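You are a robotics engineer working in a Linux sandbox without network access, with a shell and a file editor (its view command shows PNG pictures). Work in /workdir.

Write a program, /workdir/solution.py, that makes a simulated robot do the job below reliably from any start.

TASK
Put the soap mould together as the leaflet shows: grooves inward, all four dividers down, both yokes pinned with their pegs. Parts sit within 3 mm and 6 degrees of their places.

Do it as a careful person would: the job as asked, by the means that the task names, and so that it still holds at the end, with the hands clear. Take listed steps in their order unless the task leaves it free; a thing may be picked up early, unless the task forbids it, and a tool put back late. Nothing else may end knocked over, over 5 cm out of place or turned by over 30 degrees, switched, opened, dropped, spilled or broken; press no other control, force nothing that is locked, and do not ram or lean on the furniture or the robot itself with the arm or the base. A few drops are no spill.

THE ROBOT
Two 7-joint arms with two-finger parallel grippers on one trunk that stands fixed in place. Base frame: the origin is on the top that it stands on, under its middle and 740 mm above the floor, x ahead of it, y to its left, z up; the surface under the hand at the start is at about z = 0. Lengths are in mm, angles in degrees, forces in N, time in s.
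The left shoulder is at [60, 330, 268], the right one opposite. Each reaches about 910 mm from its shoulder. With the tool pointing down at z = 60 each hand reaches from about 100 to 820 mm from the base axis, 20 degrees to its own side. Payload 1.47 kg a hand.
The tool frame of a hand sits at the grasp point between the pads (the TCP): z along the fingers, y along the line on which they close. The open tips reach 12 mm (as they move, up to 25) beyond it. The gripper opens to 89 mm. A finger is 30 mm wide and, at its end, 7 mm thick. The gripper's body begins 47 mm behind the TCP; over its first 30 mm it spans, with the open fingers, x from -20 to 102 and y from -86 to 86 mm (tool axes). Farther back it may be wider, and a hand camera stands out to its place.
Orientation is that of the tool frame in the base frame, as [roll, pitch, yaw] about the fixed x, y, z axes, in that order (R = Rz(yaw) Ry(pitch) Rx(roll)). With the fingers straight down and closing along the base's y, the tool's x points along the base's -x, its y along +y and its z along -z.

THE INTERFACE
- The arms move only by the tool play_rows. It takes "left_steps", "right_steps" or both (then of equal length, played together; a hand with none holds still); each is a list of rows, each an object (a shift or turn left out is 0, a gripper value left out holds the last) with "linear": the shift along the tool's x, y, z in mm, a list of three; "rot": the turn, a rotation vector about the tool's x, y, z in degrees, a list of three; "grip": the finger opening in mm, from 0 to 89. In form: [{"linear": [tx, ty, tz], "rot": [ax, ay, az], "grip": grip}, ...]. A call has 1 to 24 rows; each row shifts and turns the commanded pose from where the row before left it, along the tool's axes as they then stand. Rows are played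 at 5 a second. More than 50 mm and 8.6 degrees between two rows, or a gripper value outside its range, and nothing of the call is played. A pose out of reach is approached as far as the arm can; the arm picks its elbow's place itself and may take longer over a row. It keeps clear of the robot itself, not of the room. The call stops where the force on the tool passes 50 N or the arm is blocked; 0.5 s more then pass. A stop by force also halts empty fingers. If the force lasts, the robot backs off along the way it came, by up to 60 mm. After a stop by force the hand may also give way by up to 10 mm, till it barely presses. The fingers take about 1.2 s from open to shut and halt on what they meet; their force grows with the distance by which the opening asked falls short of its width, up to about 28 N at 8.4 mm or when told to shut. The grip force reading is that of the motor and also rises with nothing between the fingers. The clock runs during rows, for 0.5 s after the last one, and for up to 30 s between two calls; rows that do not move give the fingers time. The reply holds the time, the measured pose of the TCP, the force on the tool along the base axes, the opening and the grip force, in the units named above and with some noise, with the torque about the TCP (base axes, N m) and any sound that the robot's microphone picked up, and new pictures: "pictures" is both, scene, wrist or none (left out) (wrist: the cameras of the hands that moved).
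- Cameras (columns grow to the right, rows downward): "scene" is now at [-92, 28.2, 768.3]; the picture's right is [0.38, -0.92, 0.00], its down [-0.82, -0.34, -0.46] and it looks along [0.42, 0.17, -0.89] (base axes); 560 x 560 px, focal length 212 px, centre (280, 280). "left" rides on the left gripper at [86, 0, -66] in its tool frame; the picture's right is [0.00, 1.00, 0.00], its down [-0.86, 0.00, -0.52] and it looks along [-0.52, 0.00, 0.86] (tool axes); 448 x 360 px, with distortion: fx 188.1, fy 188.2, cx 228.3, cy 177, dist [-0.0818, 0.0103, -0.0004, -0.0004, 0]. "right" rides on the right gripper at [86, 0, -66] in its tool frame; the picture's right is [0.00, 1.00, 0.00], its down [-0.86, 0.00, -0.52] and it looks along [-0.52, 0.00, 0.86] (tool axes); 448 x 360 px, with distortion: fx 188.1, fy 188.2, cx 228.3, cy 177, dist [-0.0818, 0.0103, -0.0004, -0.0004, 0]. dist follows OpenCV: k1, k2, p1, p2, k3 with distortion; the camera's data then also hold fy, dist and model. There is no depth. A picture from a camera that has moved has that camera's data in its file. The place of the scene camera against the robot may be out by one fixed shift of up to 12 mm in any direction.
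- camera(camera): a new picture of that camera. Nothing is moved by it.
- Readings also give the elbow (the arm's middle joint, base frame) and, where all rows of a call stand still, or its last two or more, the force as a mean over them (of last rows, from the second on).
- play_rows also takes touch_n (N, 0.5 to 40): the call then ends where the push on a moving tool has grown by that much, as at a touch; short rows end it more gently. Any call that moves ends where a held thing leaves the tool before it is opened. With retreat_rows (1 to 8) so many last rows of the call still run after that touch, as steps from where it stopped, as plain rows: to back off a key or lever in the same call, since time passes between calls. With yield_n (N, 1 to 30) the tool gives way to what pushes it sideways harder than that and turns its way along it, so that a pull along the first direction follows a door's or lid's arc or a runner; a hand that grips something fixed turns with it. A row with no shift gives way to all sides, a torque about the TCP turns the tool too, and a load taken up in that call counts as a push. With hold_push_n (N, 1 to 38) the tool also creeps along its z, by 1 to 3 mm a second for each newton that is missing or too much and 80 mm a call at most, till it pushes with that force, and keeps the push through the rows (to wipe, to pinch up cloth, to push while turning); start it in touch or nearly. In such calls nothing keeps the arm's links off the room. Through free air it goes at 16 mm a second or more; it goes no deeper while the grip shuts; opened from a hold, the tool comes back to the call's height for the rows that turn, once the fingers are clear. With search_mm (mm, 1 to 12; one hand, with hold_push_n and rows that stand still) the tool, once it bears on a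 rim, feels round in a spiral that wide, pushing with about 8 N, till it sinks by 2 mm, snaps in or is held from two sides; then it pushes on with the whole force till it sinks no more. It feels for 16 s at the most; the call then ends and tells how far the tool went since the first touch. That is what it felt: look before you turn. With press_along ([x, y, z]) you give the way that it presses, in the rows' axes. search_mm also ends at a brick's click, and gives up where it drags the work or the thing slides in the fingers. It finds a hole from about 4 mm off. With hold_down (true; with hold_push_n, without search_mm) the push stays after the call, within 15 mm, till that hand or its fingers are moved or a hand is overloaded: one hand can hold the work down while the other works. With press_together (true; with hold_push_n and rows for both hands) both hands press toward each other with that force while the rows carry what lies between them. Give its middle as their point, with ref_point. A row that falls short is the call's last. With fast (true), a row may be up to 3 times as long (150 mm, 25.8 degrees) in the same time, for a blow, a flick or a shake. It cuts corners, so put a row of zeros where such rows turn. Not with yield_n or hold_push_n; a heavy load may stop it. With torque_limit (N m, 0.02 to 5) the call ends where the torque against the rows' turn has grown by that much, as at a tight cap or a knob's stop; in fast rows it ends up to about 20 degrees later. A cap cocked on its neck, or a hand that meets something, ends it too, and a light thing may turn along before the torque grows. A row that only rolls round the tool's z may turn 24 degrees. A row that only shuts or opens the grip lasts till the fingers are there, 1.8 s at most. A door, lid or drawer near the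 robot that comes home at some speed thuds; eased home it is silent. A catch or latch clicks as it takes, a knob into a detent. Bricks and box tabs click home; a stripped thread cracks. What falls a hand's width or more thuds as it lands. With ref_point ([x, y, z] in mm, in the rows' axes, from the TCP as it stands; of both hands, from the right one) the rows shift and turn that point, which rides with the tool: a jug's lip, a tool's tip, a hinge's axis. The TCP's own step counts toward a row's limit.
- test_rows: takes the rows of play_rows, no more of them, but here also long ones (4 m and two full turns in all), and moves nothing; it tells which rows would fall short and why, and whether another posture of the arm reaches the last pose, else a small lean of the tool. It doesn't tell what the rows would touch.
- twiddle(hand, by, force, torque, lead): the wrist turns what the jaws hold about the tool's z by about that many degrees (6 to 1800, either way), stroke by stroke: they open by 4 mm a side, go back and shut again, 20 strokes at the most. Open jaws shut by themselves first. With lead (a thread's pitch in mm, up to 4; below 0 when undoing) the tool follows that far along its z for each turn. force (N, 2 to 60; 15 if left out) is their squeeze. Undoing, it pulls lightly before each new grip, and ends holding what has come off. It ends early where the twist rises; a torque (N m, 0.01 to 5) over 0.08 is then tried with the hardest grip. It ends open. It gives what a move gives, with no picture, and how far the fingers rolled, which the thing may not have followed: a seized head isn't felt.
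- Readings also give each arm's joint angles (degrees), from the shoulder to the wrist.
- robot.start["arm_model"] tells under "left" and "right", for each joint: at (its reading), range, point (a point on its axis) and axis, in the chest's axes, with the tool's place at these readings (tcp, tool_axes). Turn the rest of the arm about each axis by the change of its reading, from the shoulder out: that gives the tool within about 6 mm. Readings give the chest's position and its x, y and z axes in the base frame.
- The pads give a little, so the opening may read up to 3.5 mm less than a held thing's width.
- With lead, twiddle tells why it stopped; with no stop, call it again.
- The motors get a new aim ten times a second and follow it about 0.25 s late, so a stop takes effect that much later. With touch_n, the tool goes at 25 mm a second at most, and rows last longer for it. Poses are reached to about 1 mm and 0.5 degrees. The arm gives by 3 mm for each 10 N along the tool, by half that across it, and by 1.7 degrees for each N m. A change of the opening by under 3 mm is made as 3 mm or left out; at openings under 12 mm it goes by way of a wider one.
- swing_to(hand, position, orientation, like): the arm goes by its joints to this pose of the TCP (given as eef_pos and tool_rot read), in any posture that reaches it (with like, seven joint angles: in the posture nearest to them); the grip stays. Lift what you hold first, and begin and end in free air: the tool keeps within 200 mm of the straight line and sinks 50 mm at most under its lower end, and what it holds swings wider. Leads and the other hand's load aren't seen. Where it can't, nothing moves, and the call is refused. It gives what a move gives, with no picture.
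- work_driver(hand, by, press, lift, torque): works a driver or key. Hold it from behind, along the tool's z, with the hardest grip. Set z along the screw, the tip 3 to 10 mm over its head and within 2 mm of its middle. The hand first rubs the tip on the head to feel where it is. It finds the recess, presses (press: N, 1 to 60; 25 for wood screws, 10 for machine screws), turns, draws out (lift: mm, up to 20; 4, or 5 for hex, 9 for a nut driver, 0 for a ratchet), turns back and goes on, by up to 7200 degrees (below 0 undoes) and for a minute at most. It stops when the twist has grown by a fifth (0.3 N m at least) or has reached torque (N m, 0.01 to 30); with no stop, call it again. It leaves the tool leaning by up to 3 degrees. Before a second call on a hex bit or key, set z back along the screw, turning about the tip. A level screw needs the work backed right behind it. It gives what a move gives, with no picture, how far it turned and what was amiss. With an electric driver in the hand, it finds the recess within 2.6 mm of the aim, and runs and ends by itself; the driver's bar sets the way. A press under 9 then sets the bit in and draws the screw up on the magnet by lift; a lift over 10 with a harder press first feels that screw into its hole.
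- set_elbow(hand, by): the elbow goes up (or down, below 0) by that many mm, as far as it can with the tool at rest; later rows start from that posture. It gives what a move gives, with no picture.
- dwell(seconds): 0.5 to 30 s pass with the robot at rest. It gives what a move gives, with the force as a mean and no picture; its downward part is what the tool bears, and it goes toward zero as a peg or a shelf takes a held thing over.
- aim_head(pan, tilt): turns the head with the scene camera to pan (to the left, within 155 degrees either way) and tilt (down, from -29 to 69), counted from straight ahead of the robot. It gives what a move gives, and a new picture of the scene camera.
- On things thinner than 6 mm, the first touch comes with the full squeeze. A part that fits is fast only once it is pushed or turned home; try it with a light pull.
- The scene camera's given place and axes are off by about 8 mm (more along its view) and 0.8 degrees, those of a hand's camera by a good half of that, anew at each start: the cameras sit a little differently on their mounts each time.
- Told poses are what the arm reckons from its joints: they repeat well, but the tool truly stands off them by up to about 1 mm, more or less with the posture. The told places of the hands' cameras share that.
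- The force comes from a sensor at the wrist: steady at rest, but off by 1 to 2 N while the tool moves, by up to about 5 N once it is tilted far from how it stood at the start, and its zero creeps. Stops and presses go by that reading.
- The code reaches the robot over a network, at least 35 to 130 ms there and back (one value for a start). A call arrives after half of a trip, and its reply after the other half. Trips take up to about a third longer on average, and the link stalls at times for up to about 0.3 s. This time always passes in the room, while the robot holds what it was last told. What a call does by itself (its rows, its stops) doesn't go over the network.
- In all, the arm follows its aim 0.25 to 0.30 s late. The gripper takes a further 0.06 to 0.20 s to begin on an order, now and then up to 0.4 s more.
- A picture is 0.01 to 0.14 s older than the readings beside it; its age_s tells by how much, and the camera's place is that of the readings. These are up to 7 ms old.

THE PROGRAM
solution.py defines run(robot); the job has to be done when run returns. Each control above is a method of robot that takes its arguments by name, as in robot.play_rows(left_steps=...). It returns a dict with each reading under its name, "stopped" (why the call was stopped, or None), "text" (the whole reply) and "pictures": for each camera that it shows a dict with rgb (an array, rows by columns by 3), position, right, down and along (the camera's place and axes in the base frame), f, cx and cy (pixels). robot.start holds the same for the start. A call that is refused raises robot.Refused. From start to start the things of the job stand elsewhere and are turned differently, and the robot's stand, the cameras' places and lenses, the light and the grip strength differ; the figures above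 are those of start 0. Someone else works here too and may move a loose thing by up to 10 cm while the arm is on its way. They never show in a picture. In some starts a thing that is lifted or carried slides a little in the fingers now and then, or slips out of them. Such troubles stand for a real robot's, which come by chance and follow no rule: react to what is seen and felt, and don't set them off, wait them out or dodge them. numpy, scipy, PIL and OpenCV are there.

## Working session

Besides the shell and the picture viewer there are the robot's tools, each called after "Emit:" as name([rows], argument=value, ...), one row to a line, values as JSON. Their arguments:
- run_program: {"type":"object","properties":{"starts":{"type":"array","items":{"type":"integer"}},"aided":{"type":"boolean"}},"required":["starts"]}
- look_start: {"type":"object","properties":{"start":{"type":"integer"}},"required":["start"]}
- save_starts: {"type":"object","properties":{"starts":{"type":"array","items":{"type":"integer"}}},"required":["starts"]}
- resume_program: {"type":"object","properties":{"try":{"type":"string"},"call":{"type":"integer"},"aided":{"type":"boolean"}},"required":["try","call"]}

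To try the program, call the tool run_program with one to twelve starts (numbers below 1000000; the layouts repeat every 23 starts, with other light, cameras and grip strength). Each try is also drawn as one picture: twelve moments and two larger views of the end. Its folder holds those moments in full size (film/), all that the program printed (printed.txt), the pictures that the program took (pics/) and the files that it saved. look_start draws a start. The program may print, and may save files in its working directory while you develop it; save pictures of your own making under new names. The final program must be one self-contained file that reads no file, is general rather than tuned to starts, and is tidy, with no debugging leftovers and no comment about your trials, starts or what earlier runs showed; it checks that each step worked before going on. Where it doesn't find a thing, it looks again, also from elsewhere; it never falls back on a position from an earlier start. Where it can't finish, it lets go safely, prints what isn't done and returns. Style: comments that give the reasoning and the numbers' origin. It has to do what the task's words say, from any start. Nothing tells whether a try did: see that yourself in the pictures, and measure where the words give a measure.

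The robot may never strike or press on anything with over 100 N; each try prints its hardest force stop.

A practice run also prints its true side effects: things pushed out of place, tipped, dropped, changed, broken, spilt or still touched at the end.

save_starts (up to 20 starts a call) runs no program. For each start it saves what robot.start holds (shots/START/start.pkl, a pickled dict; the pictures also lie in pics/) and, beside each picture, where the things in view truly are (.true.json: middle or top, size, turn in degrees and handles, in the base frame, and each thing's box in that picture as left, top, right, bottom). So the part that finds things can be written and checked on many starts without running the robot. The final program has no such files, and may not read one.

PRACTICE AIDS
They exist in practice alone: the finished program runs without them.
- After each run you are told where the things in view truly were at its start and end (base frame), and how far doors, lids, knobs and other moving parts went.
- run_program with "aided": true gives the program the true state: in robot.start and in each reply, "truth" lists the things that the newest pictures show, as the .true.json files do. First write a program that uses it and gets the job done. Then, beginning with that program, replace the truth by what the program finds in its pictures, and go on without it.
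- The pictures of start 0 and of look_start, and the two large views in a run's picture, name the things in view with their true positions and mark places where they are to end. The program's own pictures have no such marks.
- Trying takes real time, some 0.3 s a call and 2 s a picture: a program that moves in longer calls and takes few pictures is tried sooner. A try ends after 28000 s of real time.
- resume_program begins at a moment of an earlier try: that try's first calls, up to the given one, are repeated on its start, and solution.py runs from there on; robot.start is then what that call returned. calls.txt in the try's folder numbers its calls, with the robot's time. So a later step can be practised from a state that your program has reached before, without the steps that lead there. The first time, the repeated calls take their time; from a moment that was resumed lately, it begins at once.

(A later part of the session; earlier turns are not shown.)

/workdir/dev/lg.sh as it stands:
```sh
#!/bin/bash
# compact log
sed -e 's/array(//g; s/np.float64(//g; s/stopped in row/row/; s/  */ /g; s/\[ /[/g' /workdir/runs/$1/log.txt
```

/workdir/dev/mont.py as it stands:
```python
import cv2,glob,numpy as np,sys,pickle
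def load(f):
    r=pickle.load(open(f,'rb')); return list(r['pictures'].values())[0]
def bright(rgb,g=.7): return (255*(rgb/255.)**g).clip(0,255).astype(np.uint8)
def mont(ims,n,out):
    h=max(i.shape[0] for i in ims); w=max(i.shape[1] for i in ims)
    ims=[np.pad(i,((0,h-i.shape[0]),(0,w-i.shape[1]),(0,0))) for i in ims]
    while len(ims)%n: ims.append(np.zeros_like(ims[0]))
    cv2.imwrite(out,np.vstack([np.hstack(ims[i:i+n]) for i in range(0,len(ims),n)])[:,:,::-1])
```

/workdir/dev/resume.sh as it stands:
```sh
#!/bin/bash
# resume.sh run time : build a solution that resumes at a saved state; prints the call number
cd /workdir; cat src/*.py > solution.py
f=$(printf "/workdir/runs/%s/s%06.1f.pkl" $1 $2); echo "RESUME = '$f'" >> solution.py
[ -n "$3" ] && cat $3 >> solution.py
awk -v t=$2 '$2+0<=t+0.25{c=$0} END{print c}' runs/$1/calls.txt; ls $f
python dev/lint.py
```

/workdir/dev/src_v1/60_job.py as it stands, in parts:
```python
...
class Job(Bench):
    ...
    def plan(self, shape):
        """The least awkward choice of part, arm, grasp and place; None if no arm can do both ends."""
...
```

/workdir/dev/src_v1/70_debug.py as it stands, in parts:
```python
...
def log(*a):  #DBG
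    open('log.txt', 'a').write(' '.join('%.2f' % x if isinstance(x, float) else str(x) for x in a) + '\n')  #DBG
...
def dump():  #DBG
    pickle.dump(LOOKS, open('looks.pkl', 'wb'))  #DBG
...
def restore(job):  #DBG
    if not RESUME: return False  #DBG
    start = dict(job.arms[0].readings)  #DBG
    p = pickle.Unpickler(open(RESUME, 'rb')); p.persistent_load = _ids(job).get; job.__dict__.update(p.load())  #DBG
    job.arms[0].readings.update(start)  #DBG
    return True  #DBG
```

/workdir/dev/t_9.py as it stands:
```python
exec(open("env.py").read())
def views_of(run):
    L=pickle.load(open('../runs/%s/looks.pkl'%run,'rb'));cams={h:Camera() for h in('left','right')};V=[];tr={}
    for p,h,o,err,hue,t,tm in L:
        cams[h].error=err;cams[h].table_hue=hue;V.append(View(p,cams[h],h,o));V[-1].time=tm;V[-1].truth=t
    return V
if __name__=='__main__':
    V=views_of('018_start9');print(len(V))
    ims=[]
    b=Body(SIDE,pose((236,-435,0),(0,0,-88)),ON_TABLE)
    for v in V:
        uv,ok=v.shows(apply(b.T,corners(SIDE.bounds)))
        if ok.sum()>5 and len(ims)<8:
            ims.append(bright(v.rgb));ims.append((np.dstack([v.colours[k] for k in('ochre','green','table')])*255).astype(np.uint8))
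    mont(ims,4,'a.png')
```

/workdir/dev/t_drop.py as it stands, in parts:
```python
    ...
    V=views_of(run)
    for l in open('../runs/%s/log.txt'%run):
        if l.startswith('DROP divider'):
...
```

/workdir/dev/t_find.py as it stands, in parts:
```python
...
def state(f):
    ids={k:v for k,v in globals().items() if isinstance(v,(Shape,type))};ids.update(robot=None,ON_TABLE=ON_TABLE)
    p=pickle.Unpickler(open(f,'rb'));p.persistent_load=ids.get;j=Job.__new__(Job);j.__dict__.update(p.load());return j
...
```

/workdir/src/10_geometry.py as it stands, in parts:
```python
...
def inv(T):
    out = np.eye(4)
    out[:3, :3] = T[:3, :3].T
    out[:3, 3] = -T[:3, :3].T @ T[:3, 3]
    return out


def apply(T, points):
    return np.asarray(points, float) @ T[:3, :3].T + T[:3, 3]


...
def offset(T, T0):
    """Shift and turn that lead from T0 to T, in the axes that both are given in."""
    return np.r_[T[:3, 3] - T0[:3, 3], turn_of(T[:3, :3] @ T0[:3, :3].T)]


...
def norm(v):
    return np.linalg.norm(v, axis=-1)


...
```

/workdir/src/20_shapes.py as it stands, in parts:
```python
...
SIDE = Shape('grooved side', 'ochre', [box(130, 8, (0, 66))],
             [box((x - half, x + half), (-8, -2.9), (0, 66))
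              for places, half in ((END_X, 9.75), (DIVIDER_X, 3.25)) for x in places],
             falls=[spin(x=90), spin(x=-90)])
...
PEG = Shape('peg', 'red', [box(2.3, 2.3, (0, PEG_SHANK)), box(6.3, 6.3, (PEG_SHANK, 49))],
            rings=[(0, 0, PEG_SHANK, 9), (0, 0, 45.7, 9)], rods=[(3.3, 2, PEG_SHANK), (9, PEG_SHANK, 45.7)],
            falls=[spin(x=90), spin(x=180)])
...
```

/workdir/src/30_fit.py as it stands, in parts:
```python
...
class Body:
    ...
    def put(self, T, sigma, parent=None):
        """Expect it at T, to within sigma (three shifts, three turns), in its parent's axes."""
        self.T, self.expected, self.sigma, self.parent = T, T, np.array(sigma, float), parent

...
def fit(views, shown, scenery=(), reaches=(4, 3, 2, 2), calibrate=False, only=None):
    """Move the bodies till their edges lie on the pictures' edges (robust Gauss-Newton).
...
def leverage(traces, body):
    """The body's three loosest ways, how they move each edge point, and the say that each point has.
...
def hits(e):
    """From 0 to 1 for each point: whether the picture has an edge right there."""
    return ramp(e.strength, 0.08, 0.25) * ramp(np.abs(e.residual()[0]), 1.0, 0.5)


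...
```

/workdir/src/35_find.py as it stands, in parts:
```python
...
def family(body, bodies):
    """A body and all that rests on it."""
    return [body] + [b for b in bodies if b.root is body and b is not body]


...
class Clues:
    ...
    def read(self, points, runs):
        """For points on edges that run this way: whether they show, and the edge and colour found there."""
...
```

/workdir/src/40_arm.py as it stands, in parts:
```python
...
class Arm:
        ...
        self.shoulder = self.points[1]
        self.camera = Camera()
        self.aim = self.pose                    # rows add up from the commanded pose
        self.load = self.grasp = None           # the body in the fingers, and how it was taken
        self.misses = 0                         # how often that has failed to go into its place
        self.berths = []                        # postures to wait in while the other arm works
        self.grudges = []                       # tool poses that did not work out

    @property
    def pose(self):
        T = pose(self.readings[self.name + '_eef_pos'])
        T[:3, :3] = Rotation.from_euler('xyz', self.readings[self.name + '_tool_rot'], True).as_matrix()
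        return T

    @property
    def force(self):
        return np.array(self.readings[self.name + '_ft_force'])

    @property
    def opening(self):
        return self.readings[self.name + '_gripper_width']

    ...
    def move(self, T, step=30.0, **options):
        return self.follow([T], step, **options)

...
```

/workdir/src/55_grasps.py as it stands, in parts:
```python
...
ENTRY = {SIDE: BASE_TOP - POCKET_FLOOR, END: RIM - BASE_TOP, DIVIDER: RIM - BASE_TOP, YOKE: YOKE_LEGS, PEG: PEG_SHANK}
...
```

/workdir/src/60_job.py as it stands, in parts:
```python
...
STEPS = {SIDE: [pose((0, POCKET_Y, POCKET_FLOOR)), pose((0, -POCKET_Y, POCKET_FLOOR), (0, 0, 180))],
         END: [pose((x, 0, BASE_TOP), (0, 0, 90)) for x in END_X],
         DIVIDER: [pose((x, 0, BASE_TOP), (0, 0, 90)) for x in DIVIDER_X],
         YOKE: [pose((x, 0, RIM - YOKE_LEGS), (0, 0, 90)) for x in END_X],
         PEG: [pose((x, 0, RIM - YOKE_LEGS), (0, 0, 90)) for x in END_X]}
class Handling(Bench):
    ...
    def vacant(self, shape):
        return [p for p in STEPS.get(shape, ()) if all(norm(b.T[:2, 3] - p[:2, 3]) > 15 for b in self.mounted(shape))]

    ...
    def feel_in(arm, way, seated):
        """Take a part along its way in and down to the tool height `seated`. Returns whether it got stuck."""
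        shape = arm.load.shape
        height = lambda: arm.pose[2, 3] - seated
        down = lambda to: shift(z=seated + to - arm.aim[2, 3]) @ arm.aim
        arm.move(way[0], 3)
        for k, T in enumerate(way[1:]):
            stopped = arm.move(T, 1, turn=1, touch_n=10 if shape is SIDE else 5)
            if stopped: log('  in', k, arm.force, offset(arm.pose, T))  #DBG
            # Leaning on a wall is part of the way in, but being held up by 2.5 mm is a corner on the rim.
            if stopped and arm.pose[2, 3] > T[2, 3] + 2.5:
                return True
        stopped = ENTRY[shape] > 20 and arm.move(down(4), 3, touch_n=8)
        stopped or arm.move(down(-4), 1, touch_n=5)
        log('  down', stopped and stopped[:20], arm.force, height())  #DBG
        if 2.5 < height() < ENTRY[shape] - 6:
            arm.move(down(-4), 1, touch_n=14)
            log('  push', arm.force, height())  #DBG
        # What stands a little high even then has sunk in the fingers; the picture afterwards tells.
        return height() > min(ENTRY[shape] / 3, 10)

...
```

```bash
cd /workdir; python - <<'E'
import re
p='src/60_job.py'; s=open(p).read()
s=s.replace("""            if stopped: log('  in', k, arm.force, offset(arm.pose, T))  #DBG
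""","""            if stopped or shape is SIDE: log('  in' if stopped else '  stage', k, arm.force @ (T @ arm.load.in_hand)[:3, :3], arm.torque @ (T @ arm.load.in_hand)[:3, :3], (offset(arm.pose, T).reshape(2, 3) @ (T @ arm.load.in_hand)[:3, :3]).ravel())  #DBG
""")
s=s.replace("""        arm.move(way[0], 3)
        for k""","""        arm.move(way[0], 3)
        T = way[0]; log('  stage -', arm.force @ (T @ arm.load.in_hand)[:3, :3], arm.torque @ (T @ arm.load.in_hand)[:3, :3], (offset(arm.pose, T).reshape(2, 3) @ (T @ arm.load.in_hand)[:3, :3]).ravel(), 'pitch', offset(way[0] @ arm.load.in_hand, way[-1] @ arm.load.in_hand)[3:] @ (T @ arm.load.in_hand)[:3, :3])  #DBG
        for k""")
open(p,'w').write(s)
p='src/40_arm.py'; s=open(p).read()
s=s.replace("""    @property
    def opening(self):""","""    @property
    def torque(self):
        return np.array(self.readings[self.name + '_wrist_torque'])

    @property
    def opening(self):""")
open(p,'w').write(s)
E
cat > dev/x_one.py <<'E'
def run(robot):
    job = Job(robot); restore(job)
    try:
        for _ in range(NSTEP):
            due = [shape for shape in STEPS if job.vacant(shape)]
            step = job.plan(due[0]); log('plan', step.arm.name, step.do.func.__name__)
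            step.do()
    except Trouble as t:
        log('TROUBLE', t)
    dump()
NSTEP = 1
E
ls runs/023_start10/*.pkl runs/023_start16/*.pkl | head -20 | xargs -n1 basename | tr '\n' ' '; ls runs/023_start16/s0[01]*; grep -n "^@" runs/023_start10/log.txt | head -5; dev/resume.sh 023_start10 109.4 dev/x_one.py; sed -n 40,75p runs/023_start10/calls.txt | cut -c1-150
```

```text
looks.pkl s0061.9.pkl s0109.4.pkl s0133.6.pkl s0162.9.pkl s0184.7.pkl s0211.7.pkl s0231.1.pkl s0256.2.pkl s0272.2.pkl s0299.0.pkl s0317.2.pkl s0342.7.pkl s0359.2.pkl s0385.6.pkl s0402.5.pkl s0428.3.pkl s0444.1.pkl s0469.6.pkl s0491.6.pkl runs/023_start16/s0062.9.pkl
runs/023_start16/s0100.7.pkl
runs/023_start16/s0119.1.pkl
runs/023_start16/s0145.8.pkl
runs/023_start16/s0163.1.pkl
runs/023_start16/s0187.9.pkl
12:@61.9
17:@109.4
27:@133.6
38:@162.9
43:@184.7
47 109.4 s play_rows
/workdir/runs/023_start10/s0109.4.pkl
lint ok
unused: ['_look', 'project']
40 98.2 s play_rows
41 100.3 s play_rows
42 100.4 s camera
43 101.8 s play_rows
44 104.2 s play_rows
45 106.1 s play_rows
46 107.9 s play_rows
47 109.4 s play_rows
48 111.0 s play_rows
49 114.2 s swing_to
50 115.3 s play_rows
51 115.4 s camera
52 119.5 s play_rows
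53 119.6 s camera
54 122.0 s play_rows
55 123.8 s play_rows
56 125.1 s play_rows
57 128.0 s play_rows
58 129.8 s play_rows
59 131.7 s play_rows
60 133.6 s play_rows
61 135.2 s play_rows
62 139.2 s swing_to
63 140.3 s play_rows
64 140.4 s camera
65 144.5 s play_rows
66 144.6 s camera
67 146.3 s play_rows
68 148.2 s play_rows
69 149.5 s play_rows
70 153.1 s play_rows
71 155.0 s play_rows
72 156.9 s play_rows
73 158.1 s play_rows
74 160.0 s play_rows
75 161.2 s play_rows
```

Emit:
resume_program(try="023_start10", call=47, aided=true)

```text
start 10: the program ran to its end; ended at 133 s after 13 calls; force stops 0; side effects: mould side is still touched; picture: runs/024_start10/film.png
truly, at the start (base frame, mm): mould base middle [275.0, -64.0, 10.0], turned -150.0 degrees; grooved side middle [235.0, 240.0, 33.0], turned 90.0 degrees; end block middle [493.0, 151.0, 28.0], turned -68.0 degrees; blue yoke middle [106.0, 104.0, 15.0], turned -92.0 degrees; locking peg middle [444.0, -331.0, 25.0], turned -132.0 degrees; grooved side middle [189.0, -350.0, 33.0], turned -106.0 degrees; end block middle [461.0, 341.0, 28.0], turned -9.0 degrees; blue yoke middle [387.0, 220.0, 15.0], turned -37.0 degrees; locking peg middle [392.0, -614.0, 25.0], turned 75.0 degrees; divider middle [350.0, -264.0, 42.0], turned -89.0 degrees; divider middle [351.0, -314.0, 42.0], turned -89.0 degrees; divider middle [352.0, -364.0, 42.0], turned -89.0 degrees; divider middle [353.0, -414.0, 42.0], turned -89.0 degrees; leaflet middle [625.0, -146.0, 133.0], turned -91.0 degrees; divider holder middle [352.0, -369.0, 9.0], turned -89.0 degrees
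truly, at the end (base frame, mm): mould base middle [275.0, -64.0, 10.0], turned -150.0 degrees; grooved side middle [294.0, -107.0, 67.0], turned -150.0 degrees; end block middle [493.0, 151.0, 28.0], turned -68.0 degrees; blue yoke middle [106.0, 104.0, 15.0], turned -92.0 degrees; locking peg middle [444.0, -331.0, 25.0], turned -132.0 degrees; grooved side middle [189.0, -350.0, 33.0], turned -106.0 degrees; end block middle [461.0, 341.0, 28.0], turned -9.0 degrees; blue yoke middle [387.0, 220.0, 15.0], turned -37.0 degrees; locking peg middle [392.0, -614.0, 25.0], turned 75.0 degrees; divider middle [350.0, -264.0, 42.0], turned -89.0 degrees; divider middle [351.0, -314.0, 42.0], turned -89.0 degrees; divider middle [352.0, -364.0, 42.0], turned -89.0 degrees; divider middle [353.0, -414.0, 42.0], turned -89.0 degrees; divider holder middle [352.0, -369.0, 9.0], turned -89.0 degrees; leaflet middle [625.0, -146.0, 133.0], turned -91.0 degrees
```

```bash
cd /workdir; dev/lg.sh 024_start10; ls runs/024_start10; python - <<'E'
import json,glob
print(open(sorted(glob.glob('/workdir/runs/024_start10/pics/*.json'))[-1]).read()[:300])
E
```

```text
plan left insert
 regard 0.71 [0.39 0.24 0.1 0.22 -0.05 0.02]
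 base 0.78 [-0.04 -1.07 0.09]
 k001
 regard 0.72 [0.33 0.23 0.16 0.23 -0.05 -0.02]
 base 0.57 [-0.15 0.13 -0.07]
 k002
 stage - [-0.01 0.12 -1.23] [-0.05 -0.01 -0.01] [-0.95 0.28 -0.17 -0.03 -0.09 0.14] pitch [7. 3. -0.18]
 stage 0 [-0.63 -0.15 0.69] [-0.05 -0.18 -0.03] [-0.25 0.94 -0.01 -0.04 -0.5 0.09]
 stage 1 [0.1 0.17 -0.02] [0.03 -0.13 0.06] [-0.05 0.94 -0.1 -0.04 -0.38 0.18]
 stage 2 [-1.17 -0.44 2.14] [-0.07 -0.41 -0.09] [-0.17 0.8 0.59 0.32 -0.5 -0.04]
 stage 3 [-1.98 0.01 2.7 ] [-0.02 -0.24 -0.05] [-1.27 0.58 0.43 0.02 -0.1 0.08]
 in 4 [-0.45 0.25 0.69] [-0.02 -0.22 0.01] [1.17 0.54 5.14 -0.17 0.4 0.03]
TROUBLE the grooved side did not go down
calls.txt
film
film.png
k001.jpg
k002.jpg
log.txt
looks.pkl
pics
printed.txt
solution.py
{"position": [389.3, -54.7, 141.7], "right": [0.491, -0.8711, -0.0015], "down": [-0.6028, -0.341, 0.7214], "along": [-0.6289, -0.3533, -0.6926], "f": 188.1, "cx": 228.3, "cy": 177.0, "fy": 188.2, "dist": [-0.0818, 0.0103, -0.0004, -0.0004, 0], "model": "radial", "age_s": 0.078}
```

```bash
cd /workdir; dev/lg.sh 023_start1 | sed -n 12,62p | cut -c1-110; cat dev/kk.py
```

```text
@61.0
plan grooved side 1.08 ('left', 'take', [281.47, 299.64, 64.65]), [0., 0., -1.]), 79.44248660649929)) 0s
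check grooved side 0.90 [0.05 -0.05 -0.01 -0. 0. -0.09]
 k001
grip 16.10 [0.4 0.1 0. ] [-0.22 -0.18 0.21 0.05 -0.1 -0.05]
@107.5
plan grooved side 0.10 ('left', 'insert', [226.48, -72.35, 75.44]), [0., 0., -1.]), 4.359050230241067)) 0s
 regard 0.60 [-0.49 0.07 -6.17 0.02 -0.14 -0. ]
 base 0.72 [-0.43 0.44 -0.06]
 k002
 regard 0.67 [-0.54 -0.04 -6.34 -0.11 -0.17 -0.04]
 base 0.55 [-0.06 -0.13 0.08]
 k003
 down False [0.3 0.4 0.7] 4.20
TROUBLE the grooved side did not go down
@131.5
plan grooved side 2.19 ('left', 'insert', [232.62, -162.38, 81.83]), [0., -0., -1.]), -175.62731530145248)) 0s
 regard 0.62 [-0.19 0.35 -9.61 -0.04 -0.08 -0.2 ]
 base 0.88 [1.56 0.16 -0.06]
 k004
 regard 0.62 [-0.22 0.35 -9.37 -0.09 -0.04 -0.25]
 base 0.60 [-0.13 -0.25 0.04]
 k005
 down False [0.1 0.2 0. ] 1.13
 k006
 placed grooved side 0.86 [0.28 -45.57 11.06] [0.1 0. 0.07]
@160.6
plan grooved side 2.68 ('right', 'take', [246.69, -410.71, 67.79]), [-0. , 0.26, -0.97]), -89.98497149924054))
check grooved side 0.93 [-0.09 0.31 0.01 0.01 0. 0.02]
 k007
grip 16.10 [0.1 0.6 0.7] [0.3 0.42 0.56 -0.13 0.08 -0.11]
@180.7
plan grooved side 0.22 ('right', 'insert', [229.2 , -71.95, 79.03]), [-0.26, -0.02, -0.97]), 4.355551873484821
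 regard 0.73 [-0.53 -0.31 -0.09 -0.22 0.05 0.08]
 base 0.62 [-1.04 -3.69 -1.09]
 k008
 regard 0.71 [-0.49 -0.32 -0.01 -0.22 0.06 0.09]
 base 0.28 [0.04 0.18 0.3 ]
 k009
 in 4 [-1.1 0.5 0.9] [2.34 1.05 4.35 0.12 0.7 -0.03]
TROUBLE the grooved side did not go down
@203.7
plan grooved side 7.24 ('right', 'insert', [229.7 , -75.04, 79.07]), [-0.26, -0.01, -0.97]), 3.470887299725177
 regard 0.36 [-0.1 -0.03 1.58 -0.03 -0.16 0.05]
 base 0.64 [0.78 -0.61 -0.68]
 k010
 regard 0.63 [-0.25 -0.05 1.78 0.16 -0.5 0.26]
 base 0.27 [0.35 0.5 0.02]
 k011
 down False [-0.3 1.3 0.7] 3.94
TROUBLE the grooved side did not go down
import sys,cv2
from mont import mont
# kk.py cols x0,y0,x1,y1 run:k ...
n=int(sys.argv[1]);x0,y0,x1,y1=map(int,sys.argv[2].split(','))
mont([cv2.imread('../runs/%s/k%03d.jpg'%(a.split(':')[0],int(a.split(':')[1])))[y0:y1,x0:x1,::-1] for a in sys.argv[3:]],n,'a.png')
```

```bash
cd /workdir/dev; python kk.py 2 0,0,896,720 023_start1:6 023_start1:8 023_start1:9 023_start1:4
```

```text
(no output)
```

View /workdir/dev/a.png

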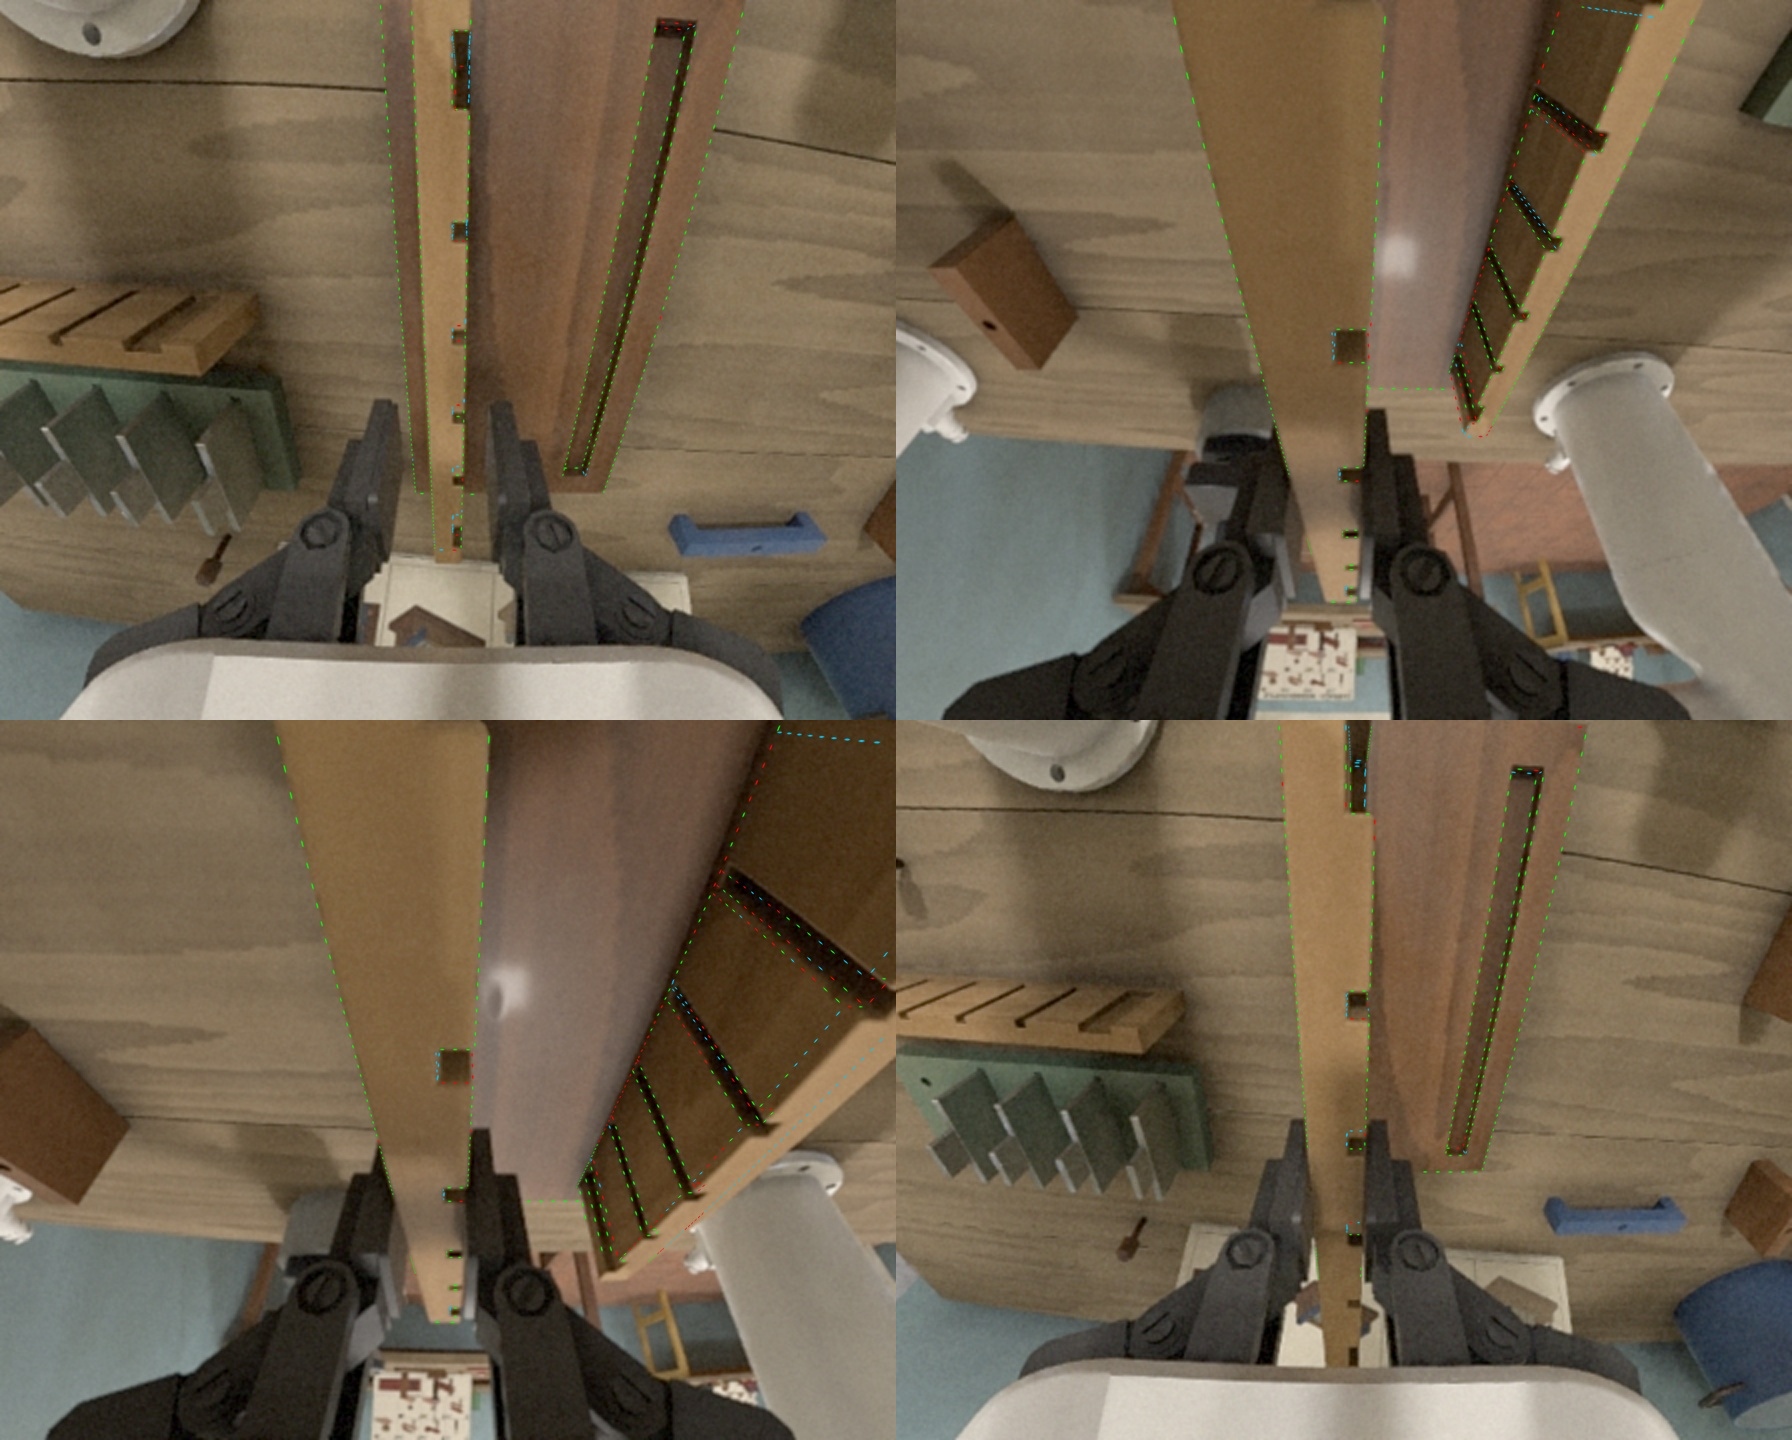

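```bash
cd /workdir/dev; cat env.py t_find.py | head -80; grep -n "def views_of" -A16 t_9.py; python - <<'E'
import pickle
L=pickle.load(open('/workdir/runs/023_start16/looks.pkl','rb'))
print(len(L)); print(L[20][5][:3])
E
```

```text
import glob,pickle,time,sys,os
for f in sorted(glob.glob('/workdir/src/*.py')): exec(compile(open(f).read(),f,'exec'))
from mont import bright,mont,load
np.set_printoptions(precision=2,suppress=True,linewidth=160)
SH={'mould base':BASE,'grooved side':SIDE,'end block':END,'blue yoke':YOKE,'divider':DIVIDER,'divider holder':HOLDER,'locking peg':PEG}
def true_bodies(truth):
    B=[]
    for t in truth:
        if t['name'] in SH and not t['tilt']:
            y=t['yaw']+(90 if t['name'] in('end block','blue yoke','divider') else 0)
            B.append(Body(SH[t['name']],pose(t['centre'][:2]+[t['foot_top_z'][0]],(0,0,y)),(.5,.5,.05,.02,.02,.5)))
    return B
def draw(view,traces,s=3):
    im=cv2.resize(bright(view.rgb),None,fx=s,fy=s,interpolation=cv2.INTER_CUBIC)
    for e in traces:
        if e.view is not view: continue
        r,q=e.residual();uv=view.pixels(q)
        for p,sp,rr,w in zip(uv,e.span,r,e.weight):
            c=(0,255,0) if abs(rr)<.7 else (255,0,0)
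            if w<.1:c=(0,200,255)
            a=((p-sp*.15+.5)*s-.5)*16;b=((p+sp*.15+.5)*s-.5)*16
            cv2.line(im,tuple(a.astype(int).tolist()),tuple(b.astype(int).tolist()),c,1,cv2.LINE_AA,4)
    return im
def survey_of(d):
    log,tr=pickle.load(open(d+'/survey.pkl','rb'))
    cams={h:Camera() for h in('left','right')}
    return [View(p,cams[c],c) for c,p in log if c!='scene'],tr,cams
exec(open("t_9.py").read().split("if __name__")[0])
class J: pass
def state(f):
    ids={k:v for k,v in globals().items() if isinstance(v,(Shape,type))};ids.update(robot=None,ON_TABLE=ON_TABLE)
    p=pickle.Unpickler(open(f,'rb'));p.persistent_load=ids.get;j=Job.__new__(Job);j.__dict__.update(p.load());return j
def one(a):
    run,f=a;j=state(f);V=views_of(run);shape,was,n,k=j.dropped;V=V[n-k:n]
    b=Body(shape,was,ON_TABLE);B=j.bodies+[b];t=time.time();ch=Chart(V,j.room,was[:2,3],260)
    m=search(ch,b,B,[],True);fl=turn_hole_up(V,b);T=b.T;t1=time.time()-t;t=time.time();out=[]
    c=apply(T,shape.bounds.mean(0));tr=min((x for x in V[0].truth+V[1].truth if SH.get(x['name']) is shape),key=lambda x:norm(x['centre']-c))
    im=draw(V[0],trace(V[0],[b],B,2),2)
    for P in tumbles(V,shape,j.bodies,was[:2,3],60):
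        b.put(P,FALLEN);mm=settle(V,b,B);out.append('%.2f/%.0f'%(mm,norm(apply(b.T,shape.bounds.mean(0))-tr['centre'])))
    print(run[4:],shape.name,'%.2f'%m,c-tr['centre'],'up',T[2,:3],tr['tilt'],fl,'%.0fs'%t1,'| part.',*out,'%.0fs'%(time.time()-t),flush=True)
    uv=np.clip(V[0].project(c)*2,150,(746,570)).astype(int)
    return im[uv[1]-150:uv[1]+150,uv[0]-150:uv[0]+150]
if __name__=='__main__':
  from multiprocessing import Pool
  cv2.setNumThreads(0)
  mont(Pool(2).map(one,[(r,f) for r in sys.argv[1:] for f in sorted(glob.glob('../runs/%s/s*.pkl'%r))],1),6,'a.png')
2:def views_of(run):
3-    L=pickle.load(open('../runs/%s/looks.pkl'%run,'rb'));cams={h:Camera() for h in('left','right')};V=[];tr={}
4-    for p,h,o,err,hue,t,tm in L:
5-        cams[h].error=err;cams[h].table_hue=hue;V.append(View(p,cams[h],h,o));V[-1].time=tm;V[-1].truth=t
6-    return V
7-if __name__=='__main__':
8-    V=views_of('018_start9');print(len(V))
9-    ims=[]
10-    b=Body(SIDE,pose((236,-435,0),(0,0,-88)),ON_TABLE)
11-    for v in V:
12-        uv,ok=v.shows(apply(b.T,corners(SIDE.bounds)))
13-        if ok.sum()>5 and len(ims)<8:
14-            ims.append(bright(v.rgb));ims.append((np.dstack([v.colours[k] for k in('ochre','green','table')])*255).astype(np.uint8))
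15-    mont(ims,4,'a.png')
113
[{'name': 'mould base', 'centre': [297.0, 277.0, 10.0], 'size': [300.0, 144.0, 20.0], 'yaw': 160.0, 'tilt': 0, 'foot_top_z': [0.0, 20.0]}, {'name': 'grooved side', 'centre': [280.0, 235.0, 144.0], 'size': [260.0, 16.0, 66.0], 'yaw': 160.0, 'tilt': 2, 'foot_top_z': [105.0, 182.0]}, {'name': 'end block', 'centre': [309.0, 458.0, 28.0], 'size': [18.0, 83.0, 57.0], 'yaw': 142.0, 'tilt': 0, 'foot_top_z': [0.0, 57.0]}]
```

```bash
cd /workdir/dev; cat > t_seat.py <<'E'
exec(open("t_find.py").read().split("def one")[0])
import re,copy
def stance(j,views,part):
    shape,seat=part.shape,part.expected
    sig=part.sigma; half=shape.bounds[1,0]
    mould=family(j.base,j.resting)
    out=[]
    part.put(seat,(0.7,0.5,3,0.3,np.degrees(3/half) if shape is not PEG else 1,0.3),j.base)
    E=ENTRY[shape]
    hs=[(0,0)]+([(0,E),(E,0),(E,E)] if shape is SIDE else [(h,h) for h in np.arange(4,13,4)])
    for a,b in hs:
        part.T=part.expected=seat@pose((0,0,(a+b)/2),(0,np.degrees((a-b)/2/half),0))
        tr=fit(views,[part],j.resting,(3,2),only=part)
        m=leverage(tr,part)[2]@np.concatenate([hits(e) for e in tr]) if tr else 0
        ends=apply(inv(seat)@part.T,[(-half,0,0),(half,0,0)])[:,2]
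        out.append((m,ends))
    return out
def one(run):
    V=views_of(run);txt=open('../runs/%s/log.txt'%run).read().split('\n@')[1:];lines=[]
    for a,b in zip(txt,txt[1:]):
        if ' placed' not in a or "'insert'" not in a: continue
        t0,t=float(a.split()[0]),float(b.split()[0]);j=state('../runs/%s/s%06.1f.pkl'%(run,t));j0=state('../runs/%s/s%06.1f.pkl'%(run,t0))
        part=j.bodies[[k for k,x in enumerate(j0.bodies) if x.held][0]]
        if part.parent is None: continue
        v=[x for x in V if x.time<=t+.05][-1]
        tr=min((x for x in v.truth if SH.get(x['name']) is part.shape),key=lambda x:norm(x['centre']-part.middle))
        o=stance(j,[v],part);k=int(np.argmax([m-0.04*(i>0) for i,(m,e) in enumerate(o)]))
        lines.append('%s %6.1f %-12s true dz %4.1f tilt %d | seated %.2f %s | best %d %.2f %s'%(run[4:],t,part.shape.name,tr['centre'][2]-part.shape.size[2]/2-part.expected[2,3]*0-STEPS[part.shape][0][2,3],tr['tilt'],*o[0],k,*o[k]))
    return '\n'.join(lines)
if __name__=='__main__':
  from multiprocessing import Pool
  cv2.setNumThreads(0)
  print('\n'.join(Pool(2).map(one,sys.argv[1:],1)))
E
OMP_NUM_THREADS=1 python t_seat.py 023_start{0,1,7,9,10,11,13,16,18,19,20,22} > log.txt; sort -k3,3 -s log.txt | sed 's/grooved //; s/  */ /g; s/\[ /[/g; s/start//' | awk '{print}' | cut -c1-100
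```

```text
0 315.9 divider true dz 0.0 tilt 0 | seated 0.55 [-0.6 -0.44] | best 1 0.59 [1.66 1.26]
0 358.4 divider true dz 0.0 tilt 0 | seated 0.55 [0.1 0.39] | best 1 0.60 [0.36 0.61]
0 399.3 divider true dz 0.0 tilt 0 | seated 0.54 [-0.48 -0.43] | best 0 0.54 [-0.48 -0.43]
0 441.4 divider true dz 0.0 tilt 0 | seated 0.49 [0.1 0.34] | best 1 0.56 [2.13 1.84]
1 637.9 divider true dz 0.0 tilt 0 | seated 0.62 [-0.9 -0.68] | best 0 0.62 [-0.9 -0.68]
1 678.2 divider true dz 0.0 tilt 0 | seated 0.57 [-0.66 -0.35] | best 0 0.57 [-0.66 -0.35]
1 923.1 divider true dz 0.0 tilt 0 | seated 0.64 [0.53 0.4 ] | best 0 0.64 [0.53 0.4 ]
7 322.0 divider true dz 0.0 tilt 0 | seated 0.66 [0.42 0.47] | best 0 0.66 [0.42 0.47]
7 370.3 divider true dz 0.0 tilt 0 | seated 0.66 [-0.6 -0.72] | best 0 0.66 [-0.6 -0.72]
7 412.8 divider true dz 0.0 tilt 0 | seated 0.62 [-0.4 -0.61] | best 0 0.62 [-0.4 -0.61]
7 453.2 divider true dz 0.0 tilt 0 | seated 0.60 [-0.54 -0.54] | best 0 0.60 [-0.54 -0.54]
9 474.4 divider true dz 0.0 tilt 0 | seated 0.62 [-0.48 -0.34] | best 0 0.62 [-0.48 -0.34]
9 514.4 divider true dz 0.0 tilt 0 | seated 0.65 [-0.93 -0.95] | best 0 0.65 [-0.93 -0.95]
9 557.4 divider true dz 0.0 tilt 0 | seated 0.61 [-0.04 0.13] | best 0 0.61 [-0.04 0.13]
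9 597.8 divider true dz 0.0 tilt 0 | seated 0.58 [-0.36 -0.19] | best 0 0.58 [-0.36 -0.19]
10 342.7 divider true dz 0.0 tilt 0 | seated 0.61 [-0.79 -0.78] | best 0 0.61 [-0.79 -0.78]
10 385.6 divider true dz 0.0 tilt 0 | seated 0.65 [0.42 0.62] | best 0 0.65 [0.42 0.62]
10 428.3 divider true dz 0.0 tilt 0 | seated 0.60 [1.77 2.39] | best 0 0.60 [1.77 2.39]
10 469.6 divider true dz 0.0 tilt 0 | seated 0.61 [-0.17 -0.36] | best 0 0.61 [-0.17 -0.36]
11 360.0 divider true dz 0.0 tilt 0 | seated 0.63 [0.5 0.28] | best 0 0.63 [0.5 0.28]
11 409.6 divider true dz 0.0 tilt 0 | seated 0.66 [0.28 0.23] | best 0 0.66 [0.28 0.23]
11 451.4 divider true dz 0.0 tilt 0 | seated 0.65 [0.84 1.01] | best 0 0.65 [0.84 1.01]
11 492.8 divider true dz 0.0 tilt 0 | seated 0.63 [0.42 0.65] | best 0 0.63 [0.42 0.65]
13 330.0 divider true dz 0.0 tilt 0 | seated 0.64 [0.35 0.46] | best 0 0.64 [0.35 0.46]
13 372.9 divider true dz 0.0 tilt 0 | seated 0.67 [0.2 0.23] | best 0 0.67 [0.2 0.23]
13 427.9 divider true dz 0.0 tilt 0 | seated 0.60 [-0.91 -0.96] | best 0 0.60 [-0.91 -0.96]
13 474.3 divider true dz 0.0 tilt 0 | seated 0.59 [-0.29 -0.34] | best 0 0.59 [-0.29 -0.34]
16 622.4 divider true dz 2.0 tilt 3 | seated 0.62 [1.73 1.59] | best 0 0.62 [1.73 1.59]
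16 667.9 divider true dz 1.0 tilt 2 | seated 0.62 [-1.86 -1.91] | best 0 0.62 [-1.86 -1.91]
16 713.5 divider true dz 2.0 tilt 4 | seated 0.58 [0.06 0.01] | best 1 0.65 [3.24 2.78]
16 762.6 divider true dz 3.0 tilt 5 | seated 0.58 [1.13 1.11] | best 0 0.58 [1.13 1.11]
18 306.0 divider true dz 0.0 tilt 0 | seated 0.66 [-0.18 -0.34] | best 0 0.66 [-0.18 -0.34]
18 348.1 divider true dz 0.0 tilt 0 | seated 0.66 [-0.06 -0.17] | best 0 0.66 [-0.06 -0.17]
18 390.5 divider true dz 0.0 tilt 0 | seated 0.64 [-0.44 -0.36] | best 0 0.64 [-0.44 -0.36]
18 435.1 divider true dz 0.0 tilt 0 | seated 0.66 [-0.6 -0.68] | best 0 0.66 [-0.6 -0.68]
19 653.7 divider true dz 1.0 tilt 0 | seated 0.36 [-1.09 -0.96] | best 1 0.42 [7.61 7.17]
19 765.6 divider true dz 1.0 tilt 0 | seated 0.57 [0.14 0.04] | best 0 0.57 [0.14 0.04]
19 1054.3 divider true dz 1.0 tilt 0 | seated 0.50 [2.72 2.72] | best 0 0.50 [2.72 2.72]
22 329.0 divider true dz 0.0 tilt 0 | seated 0.65 [-0.7 -0.5] | best 0 0.65 [-0.7 -0.5]
22 373.1 divider true dz 0.0 tilt 0 | seated 0.62 [-0.12 0.2 ] | best 0 0.62 [-0.12 0.2 ]
22 415.3 divider true dz 0.0 tilt 0 | seated 0.66 [-0.34 -0.42] | best 0 0.66 [-0.34 -0.42]
22 462.2 divider true dz 0.0 tilt 0 | seated 0.62 [-1.02 -1.09] | best 0 0.62 [-1.02 -1.09]
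0 226.8 end block true dz -0.2 tilt 0 | seated 0.69 [0.01 -0.07] | best 0 0.69 [0.01 -0.07]
0 265.9 end block true dz -0.2 tilt 0 | seated 0.75 [-0.59 -0.29] | best 0 0.75 [-0.59 -0.29]
1 511.0 end block true dz 3.8 tilt 6 | seated 0.53 [1.1 0.28] | best 0 0.53 [1.1 0.28]
1 592.1 end block true dz -0.2 tilt 0 | seated 0.68 [0.68 1.81] | best 0 0.68 [0.68 1.81]
7 239.8 end block true dz -0.2 tilt 0 | seated 0.71 [2.42 3.43] | best 0 0.71 [2.42 3.43]
7 280.8 end block true dz -0.2 tilt 0 | seated 0.66 [0.83 1.52] | best 0 0.66 [0.83 1.52]
9 307.3 end block true dz -0.2 tilt 0 | seated 0.69 [-0.52 -0.09] | best 0 0.69 [-0.52 -0.09]
9 428.4 end block true dz -0.2 tilt 0 | seated 0.72 [-0.21 -0.32] | best 0 0.72 [-0.21 -0.32]
10 256.2 end block true dz -0.2 tilt 0 | seated 0.70 [-0.09 -0.31] | best 0 0.70 [-0.09 -0.31]
10 299.0 end block true dz -0.2 tilt 0 | seated 0.67 [0.32 0.07] | best 0 0.67 [0.32 0.07]
11 227.9 end block true dz -0.2 tilt 0 | seated 0.71 [-0.32 -0.33] | best 0 0.71 [-0.32 -0.33]
11 315.7 end block true dz -0.2 tilt 0 | seated 0.66 [2.94 3.95] | best 1 0.71 [2.26 2.19]
13 236.2 end block true dz -0.2 tilt 0 | seated 0.62 [3.44 2.4 ] | best 0 0.62 [3.44 2.4 ]
13 281.1 end block true dz -0.2 tilt 0 | seated 0.57 [0.52 0.89] | best 0 0.57 [0.52 0.89]
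16 257.5 end block true dz 0.8 tilt 1 | seated 0.71 [0.86 0.66] | best 0 0.71 [0.86 0.66]
16 301.4 end block true dz 3.8 tilt 5 | seated 0.45 [2.65 2.06] | best 1 0.51 [5.78 5.5 ]
18 223.3 end block true dz -0.2 tilt 0 | seated 0.70 [0.17 -0.05] | best 0 0.70 [0.17 -0.05]
18 264.1 end block true dz -0.2 tilt 0 | seated 0.69 [-0.18 0.12] | best 0 0.69 [-0.18 0.12]
19 228.3 end block true dz -0.2 tilt 0 | seated 0.74 [0.33 0.21] | best 0 0.74 [0.33 0.21]
19 415.1 end block true dz 9.8 tilt 2 | seated 0.51 [8.42 7.89] | best 0 0.51 [8.42 7.89]
22 237.3 end block true dz -0.2 tilt 0 | seated 0.69 [0.46 -0.13] | best 0 0.69 [0.46 -0.13]
22 283.2 end block true dz -0.2 tilt 0 | seated 0.73 [-0.52 -0.37] | best 0 0.73 [-0.52 -0.37]
0 128.3 side true dz 0.0 tilt 0 | seated 0.67 [0.39 0.06] | best 0 0.67 [0.39 0.06]
0 178.8 side true dz 0.0 tilt 0 | seated 0.69 [-0.82 -0.38] | best 0 0.69 [-0.82 -0.38]
1 160.6 side true dz 5.0 tilt 2 | seated 0.54 [1.6 1.41] | best 3 0.65 [8.94 0.73]
1 419.8 side true dz 0.0 tilt 0 | seated 0.70 [-0.02 -0.54] | best 0 0.70 [-0.02 -0.54]
7 137.3 side true dz 0.0 tilt 0 | seated 0.68 [0.27 0.35] | best 0 0.68 [0.27 0.35]
7 188.2 side true dz 0.0 tilt 0 | seated 0.64 [0.38 0.22] | best 0 0.64 [0.38 0.22]
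9 132.6 side true dz 0.0 tilt 0 | seated 0.64 [-0.27 0.2 ] | best 0 0.64 [-0.27 0.2 ]
9 202.9 side true dz 0.0 tilt 0 | seated 0.62 [-0.01 -0.17] | best 0 0.62 [-0.01 -0.17]
10 162.9 side true dz 0.0 tilt 0 | seated 0.72 [-1.39 0.35] | best 0 0.72 [-1.39 0.35]
10 211.7 side true dz 0.0 tilt 0 | seated 0.71 [-1.03 0.19] | best 0 0.71 [-1.03 0.19]
11 131.7 side true dz 0.0 tilt 0 | seated 0.72 [0.7 -0.12] | best 0 0.72 [0.7 -0.12]
11 180.7 side true dz 0.0 tilt 0 | seated 0.65 [0.44 -0.7 ] | best 0 0.65 [0.44 -0.7 ]
13 135.3 side true dz 0.0 tilt 0 | seated 0.65 [0.69 -0.17] | best 0 0.65 [0.69 -0.17]
13 188.5 side true dz 0.0 tilt 0 | seated 0.68 [-0.13 0.94] | best 0 0.68 [-0.13 0.94]
16 145.8 side true dz 0.0 tilt 0 | seated 0.69 [0.08 -0.2 ] | best 0 0.69 [0.08 -0.2 ]
16 213.3 side true dz 5.0 tilt 2 | seated 0.53 [1.91 2.34] | best 3 0.66 [0.66 9.51]
18 136.1 side true dz 0.0 tilt 0 | seated 0.68 [0.66 0.47] | best 0 0.68 [0.66 0.47]
18 180.9 side true dz 0.0 tilt 0 | seated 0.59 [0.32 -0.03] | best 0 0.59 [0.32 -0.03]
19 134.4 side true dz 0.0 tilt 0 | seated 0.68 [-0.06 -1.38] | best 0 0.68 [-0.06 -1.38]
19 180.0 side true dz 0.0 tilt 0 | seated 0.71 [0.42 -0.39] | best 0 0.71 [0.42 -0.39]
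20 137.3 side true dz 0.0 tilt 0 | seated 0.69 [0.37 0.15] | best 0 0.69 [0.37 0.15]
20 211.1 side true dz 0.0 tilt 0 | seated 0.63 [-0.07 0.08] | best 0 0.63 [-0.07 0.08]
22 132.3 side true dz 0.0 tilt 0 | seated 0.64 [-0.3 -0.4] | best 0 0.64 [-0.3 -0.4]
22 186.6 side true dz 0.0 tilt 0 | seated 0.69 [0.19 1.02] | best 0 0.69 [0.19 1.02]
0 565.8 peg true dz 0.5 tilt 0 | seated 0.43 [-1.27 -1.27] | best 0 0.43 [-1.27 -1.27]
0 610.9 peg true dz 0.5 tilt 0 | seated 0.44 [0.28 0.26] | best 0 0.44 [0.28 0.26]
7 592.9 peg true dz 0.5 tilt 0 | seated 0.44 [-1.02 -1.02] | best 0 0.44 [-1.02 -1.02]
7 630.4 peg true dz 0.5 tilt 0 | seated 0.41 [-0.47 -0.49] | best 0 0.41 [-0.47 -0.49]
9 741.5 peg true dz 0.5 tilt 0 | seated 0.47 [-1.09 -1.08] | best 0 0.47 [-1.09 -1.08]
9 781.6 peg true dz 0.5 tilt 0 | seated 0.41 [-2.52 -2.54] | best 0 0.41 [-2.52 -2.54]
10 593.4 peg true dz 0.5 tilt 0 | seated 0.33 [-1.83 -1.83] | best 0 0.33 [-1.83 -1.83]
10 630.8 peg true dz 0.5 tilt 0 | seated 0.43 [-0.28 -0.27] | best 0 0.43 [-0.28 -0.27]
11 607.4 peg true dz 0.5 tilt 0 | seated 0.45 [1.45 1.42] | best 0 0.45 [1.45 1.42]
11 645.5 peg true dz 0.5 tilt 0 | seated 0.50 [1.29 1.28] | best 0 0.50 [1.29 1.28]
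13 596.9 peg true dz 0.5 tilt 0 | seated 0.40 [-1.28 -1.27] | best 0 0.40 [-1.28 -1.27]
13 635.8 peg true dz 0.5 tilt 0 | seated 0.39 [-0.76 -0.76] | best 0 0.39 [-0.76 -0.76]
16 945.0 peg true dz 1.5 tilt 1 | seated 0.41 [-0.32 -0.3 ] | best 1 0.48 [-0.2 -0.19]
16 1087.3 peg true dz 5.5 tilt 3 | seated 0.45 [0.54 0.54] | best 1 0.51 [0.86 0.83]
18 557.2 peg true dz 0.5 tilt 0 | seated 0.48 [-1.31 -1.33] | best 0 0.48 [-1.31 -1.33]
18 601.1 peg true dz 0.5 tilt 0 | seated 0.46 [-0.86 -0.86] | best 0 0.46 [-0.86 -0.86]
22 591.3 peg true dz 0.5 tilt 0 | seated 0.48 [-0.91 -0.92] | best 0 0.48 [-0.91 -0.92]
22 643.3 peg true dz 0.5 tilt 0 | seated 0.42 [0.1 0.1] | best 1 0.50 [0.58 0.56]
0 484.0 yoke true dz 0.0 tilt 0 | seated 0.70 [1.17 1.84] | best 0 0.70 [1.17 1.84]
0 518.7 yoke true dz 0.0 tilt 0 | seated 0.72 [0.33 1.23] | best 0 0.72 [0.33 1.23]
7 500.0 yoke true dz 0.0 tilt 0 | seated 0.70 [1.43 1.09] | best 0 0.70 [1.43 1.09]
7 540.5 yoke true dz 0.0 tilt 0 | seated 0.78 [0.22 1.23] | best 0 0.78 [0.22 1.23]
9 640.9 yoke true dz 0.0 tilt 0 | seated 0.71 [0.74 1.19] | best 0 0.71 [0.74 1.19]
9 698.4 yoke true dz 0.0 tilt 0 | seated 0.68 [1.01 0.87] | best 0 0.68 [1.01 0.87]
10 511.9 yoke true dz 0.0 tilt 0 | seated 0.69 [0.58 0.78] | best 0 0.69 [0.58 0.78]
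10 548.7 yoke true dz 0.0 tilt 0 | seated 0.72 [0.8 0.89] | best 0 0.72 [0.8 0.89]
11 525.8 yoke true dz 0.0 tilt 0 | seated 0.70 [-0.07 1.24] | best 0 0.70 [-0.07 1.24]
11 562.1 yoke true dz 0.0 tilt 0 | seated 0.70 [1.18 1.76] | best 0 0.70 [1.18 1.76]
13 510.9 yoke true dz 0.0 tilt 0 | seated 0.65 [1.86 0.67] | best 0 0.65 [1.86 0.67]
13 552.4 yoke true dz 0.0 tilt 0 | seated 0.70 [1.06 0.78] | best 0 0.70 [1.06 0.78]
16 803.6 yoke true dz 1.0 tilt 1 | seated 0.70 [0.72 0.23] | best 0 0.70 [0.72 0.23]
16 843.7 yoke true dz 5.0 tilt 5 | seated 0.59 [3.04 1.52] | best 0 0.59 [3.04 1.52]
18 473.9 yoke true dz 0.0 tilt 0 | seated 0.69 [0.95 0.6 ] | best 0 0.69 [0.95 0.6 ]
18 510.6 yoke true dz 0.0 tilt 0 | seated 0.72 [1.13 0.39] | best 0 0.72 [1.13 0.39]
22 500.2 yoke true dz 0.0 tilt 0 | seated 0.68 [0.72 1.36] | best 0 0.68 [0.72 1.36]
22 544.8 yoke true dz 0.0 tilt 0 | seated 0.70 [0.83 0.47] | best 0 0.70 [0.83 0.47]
```

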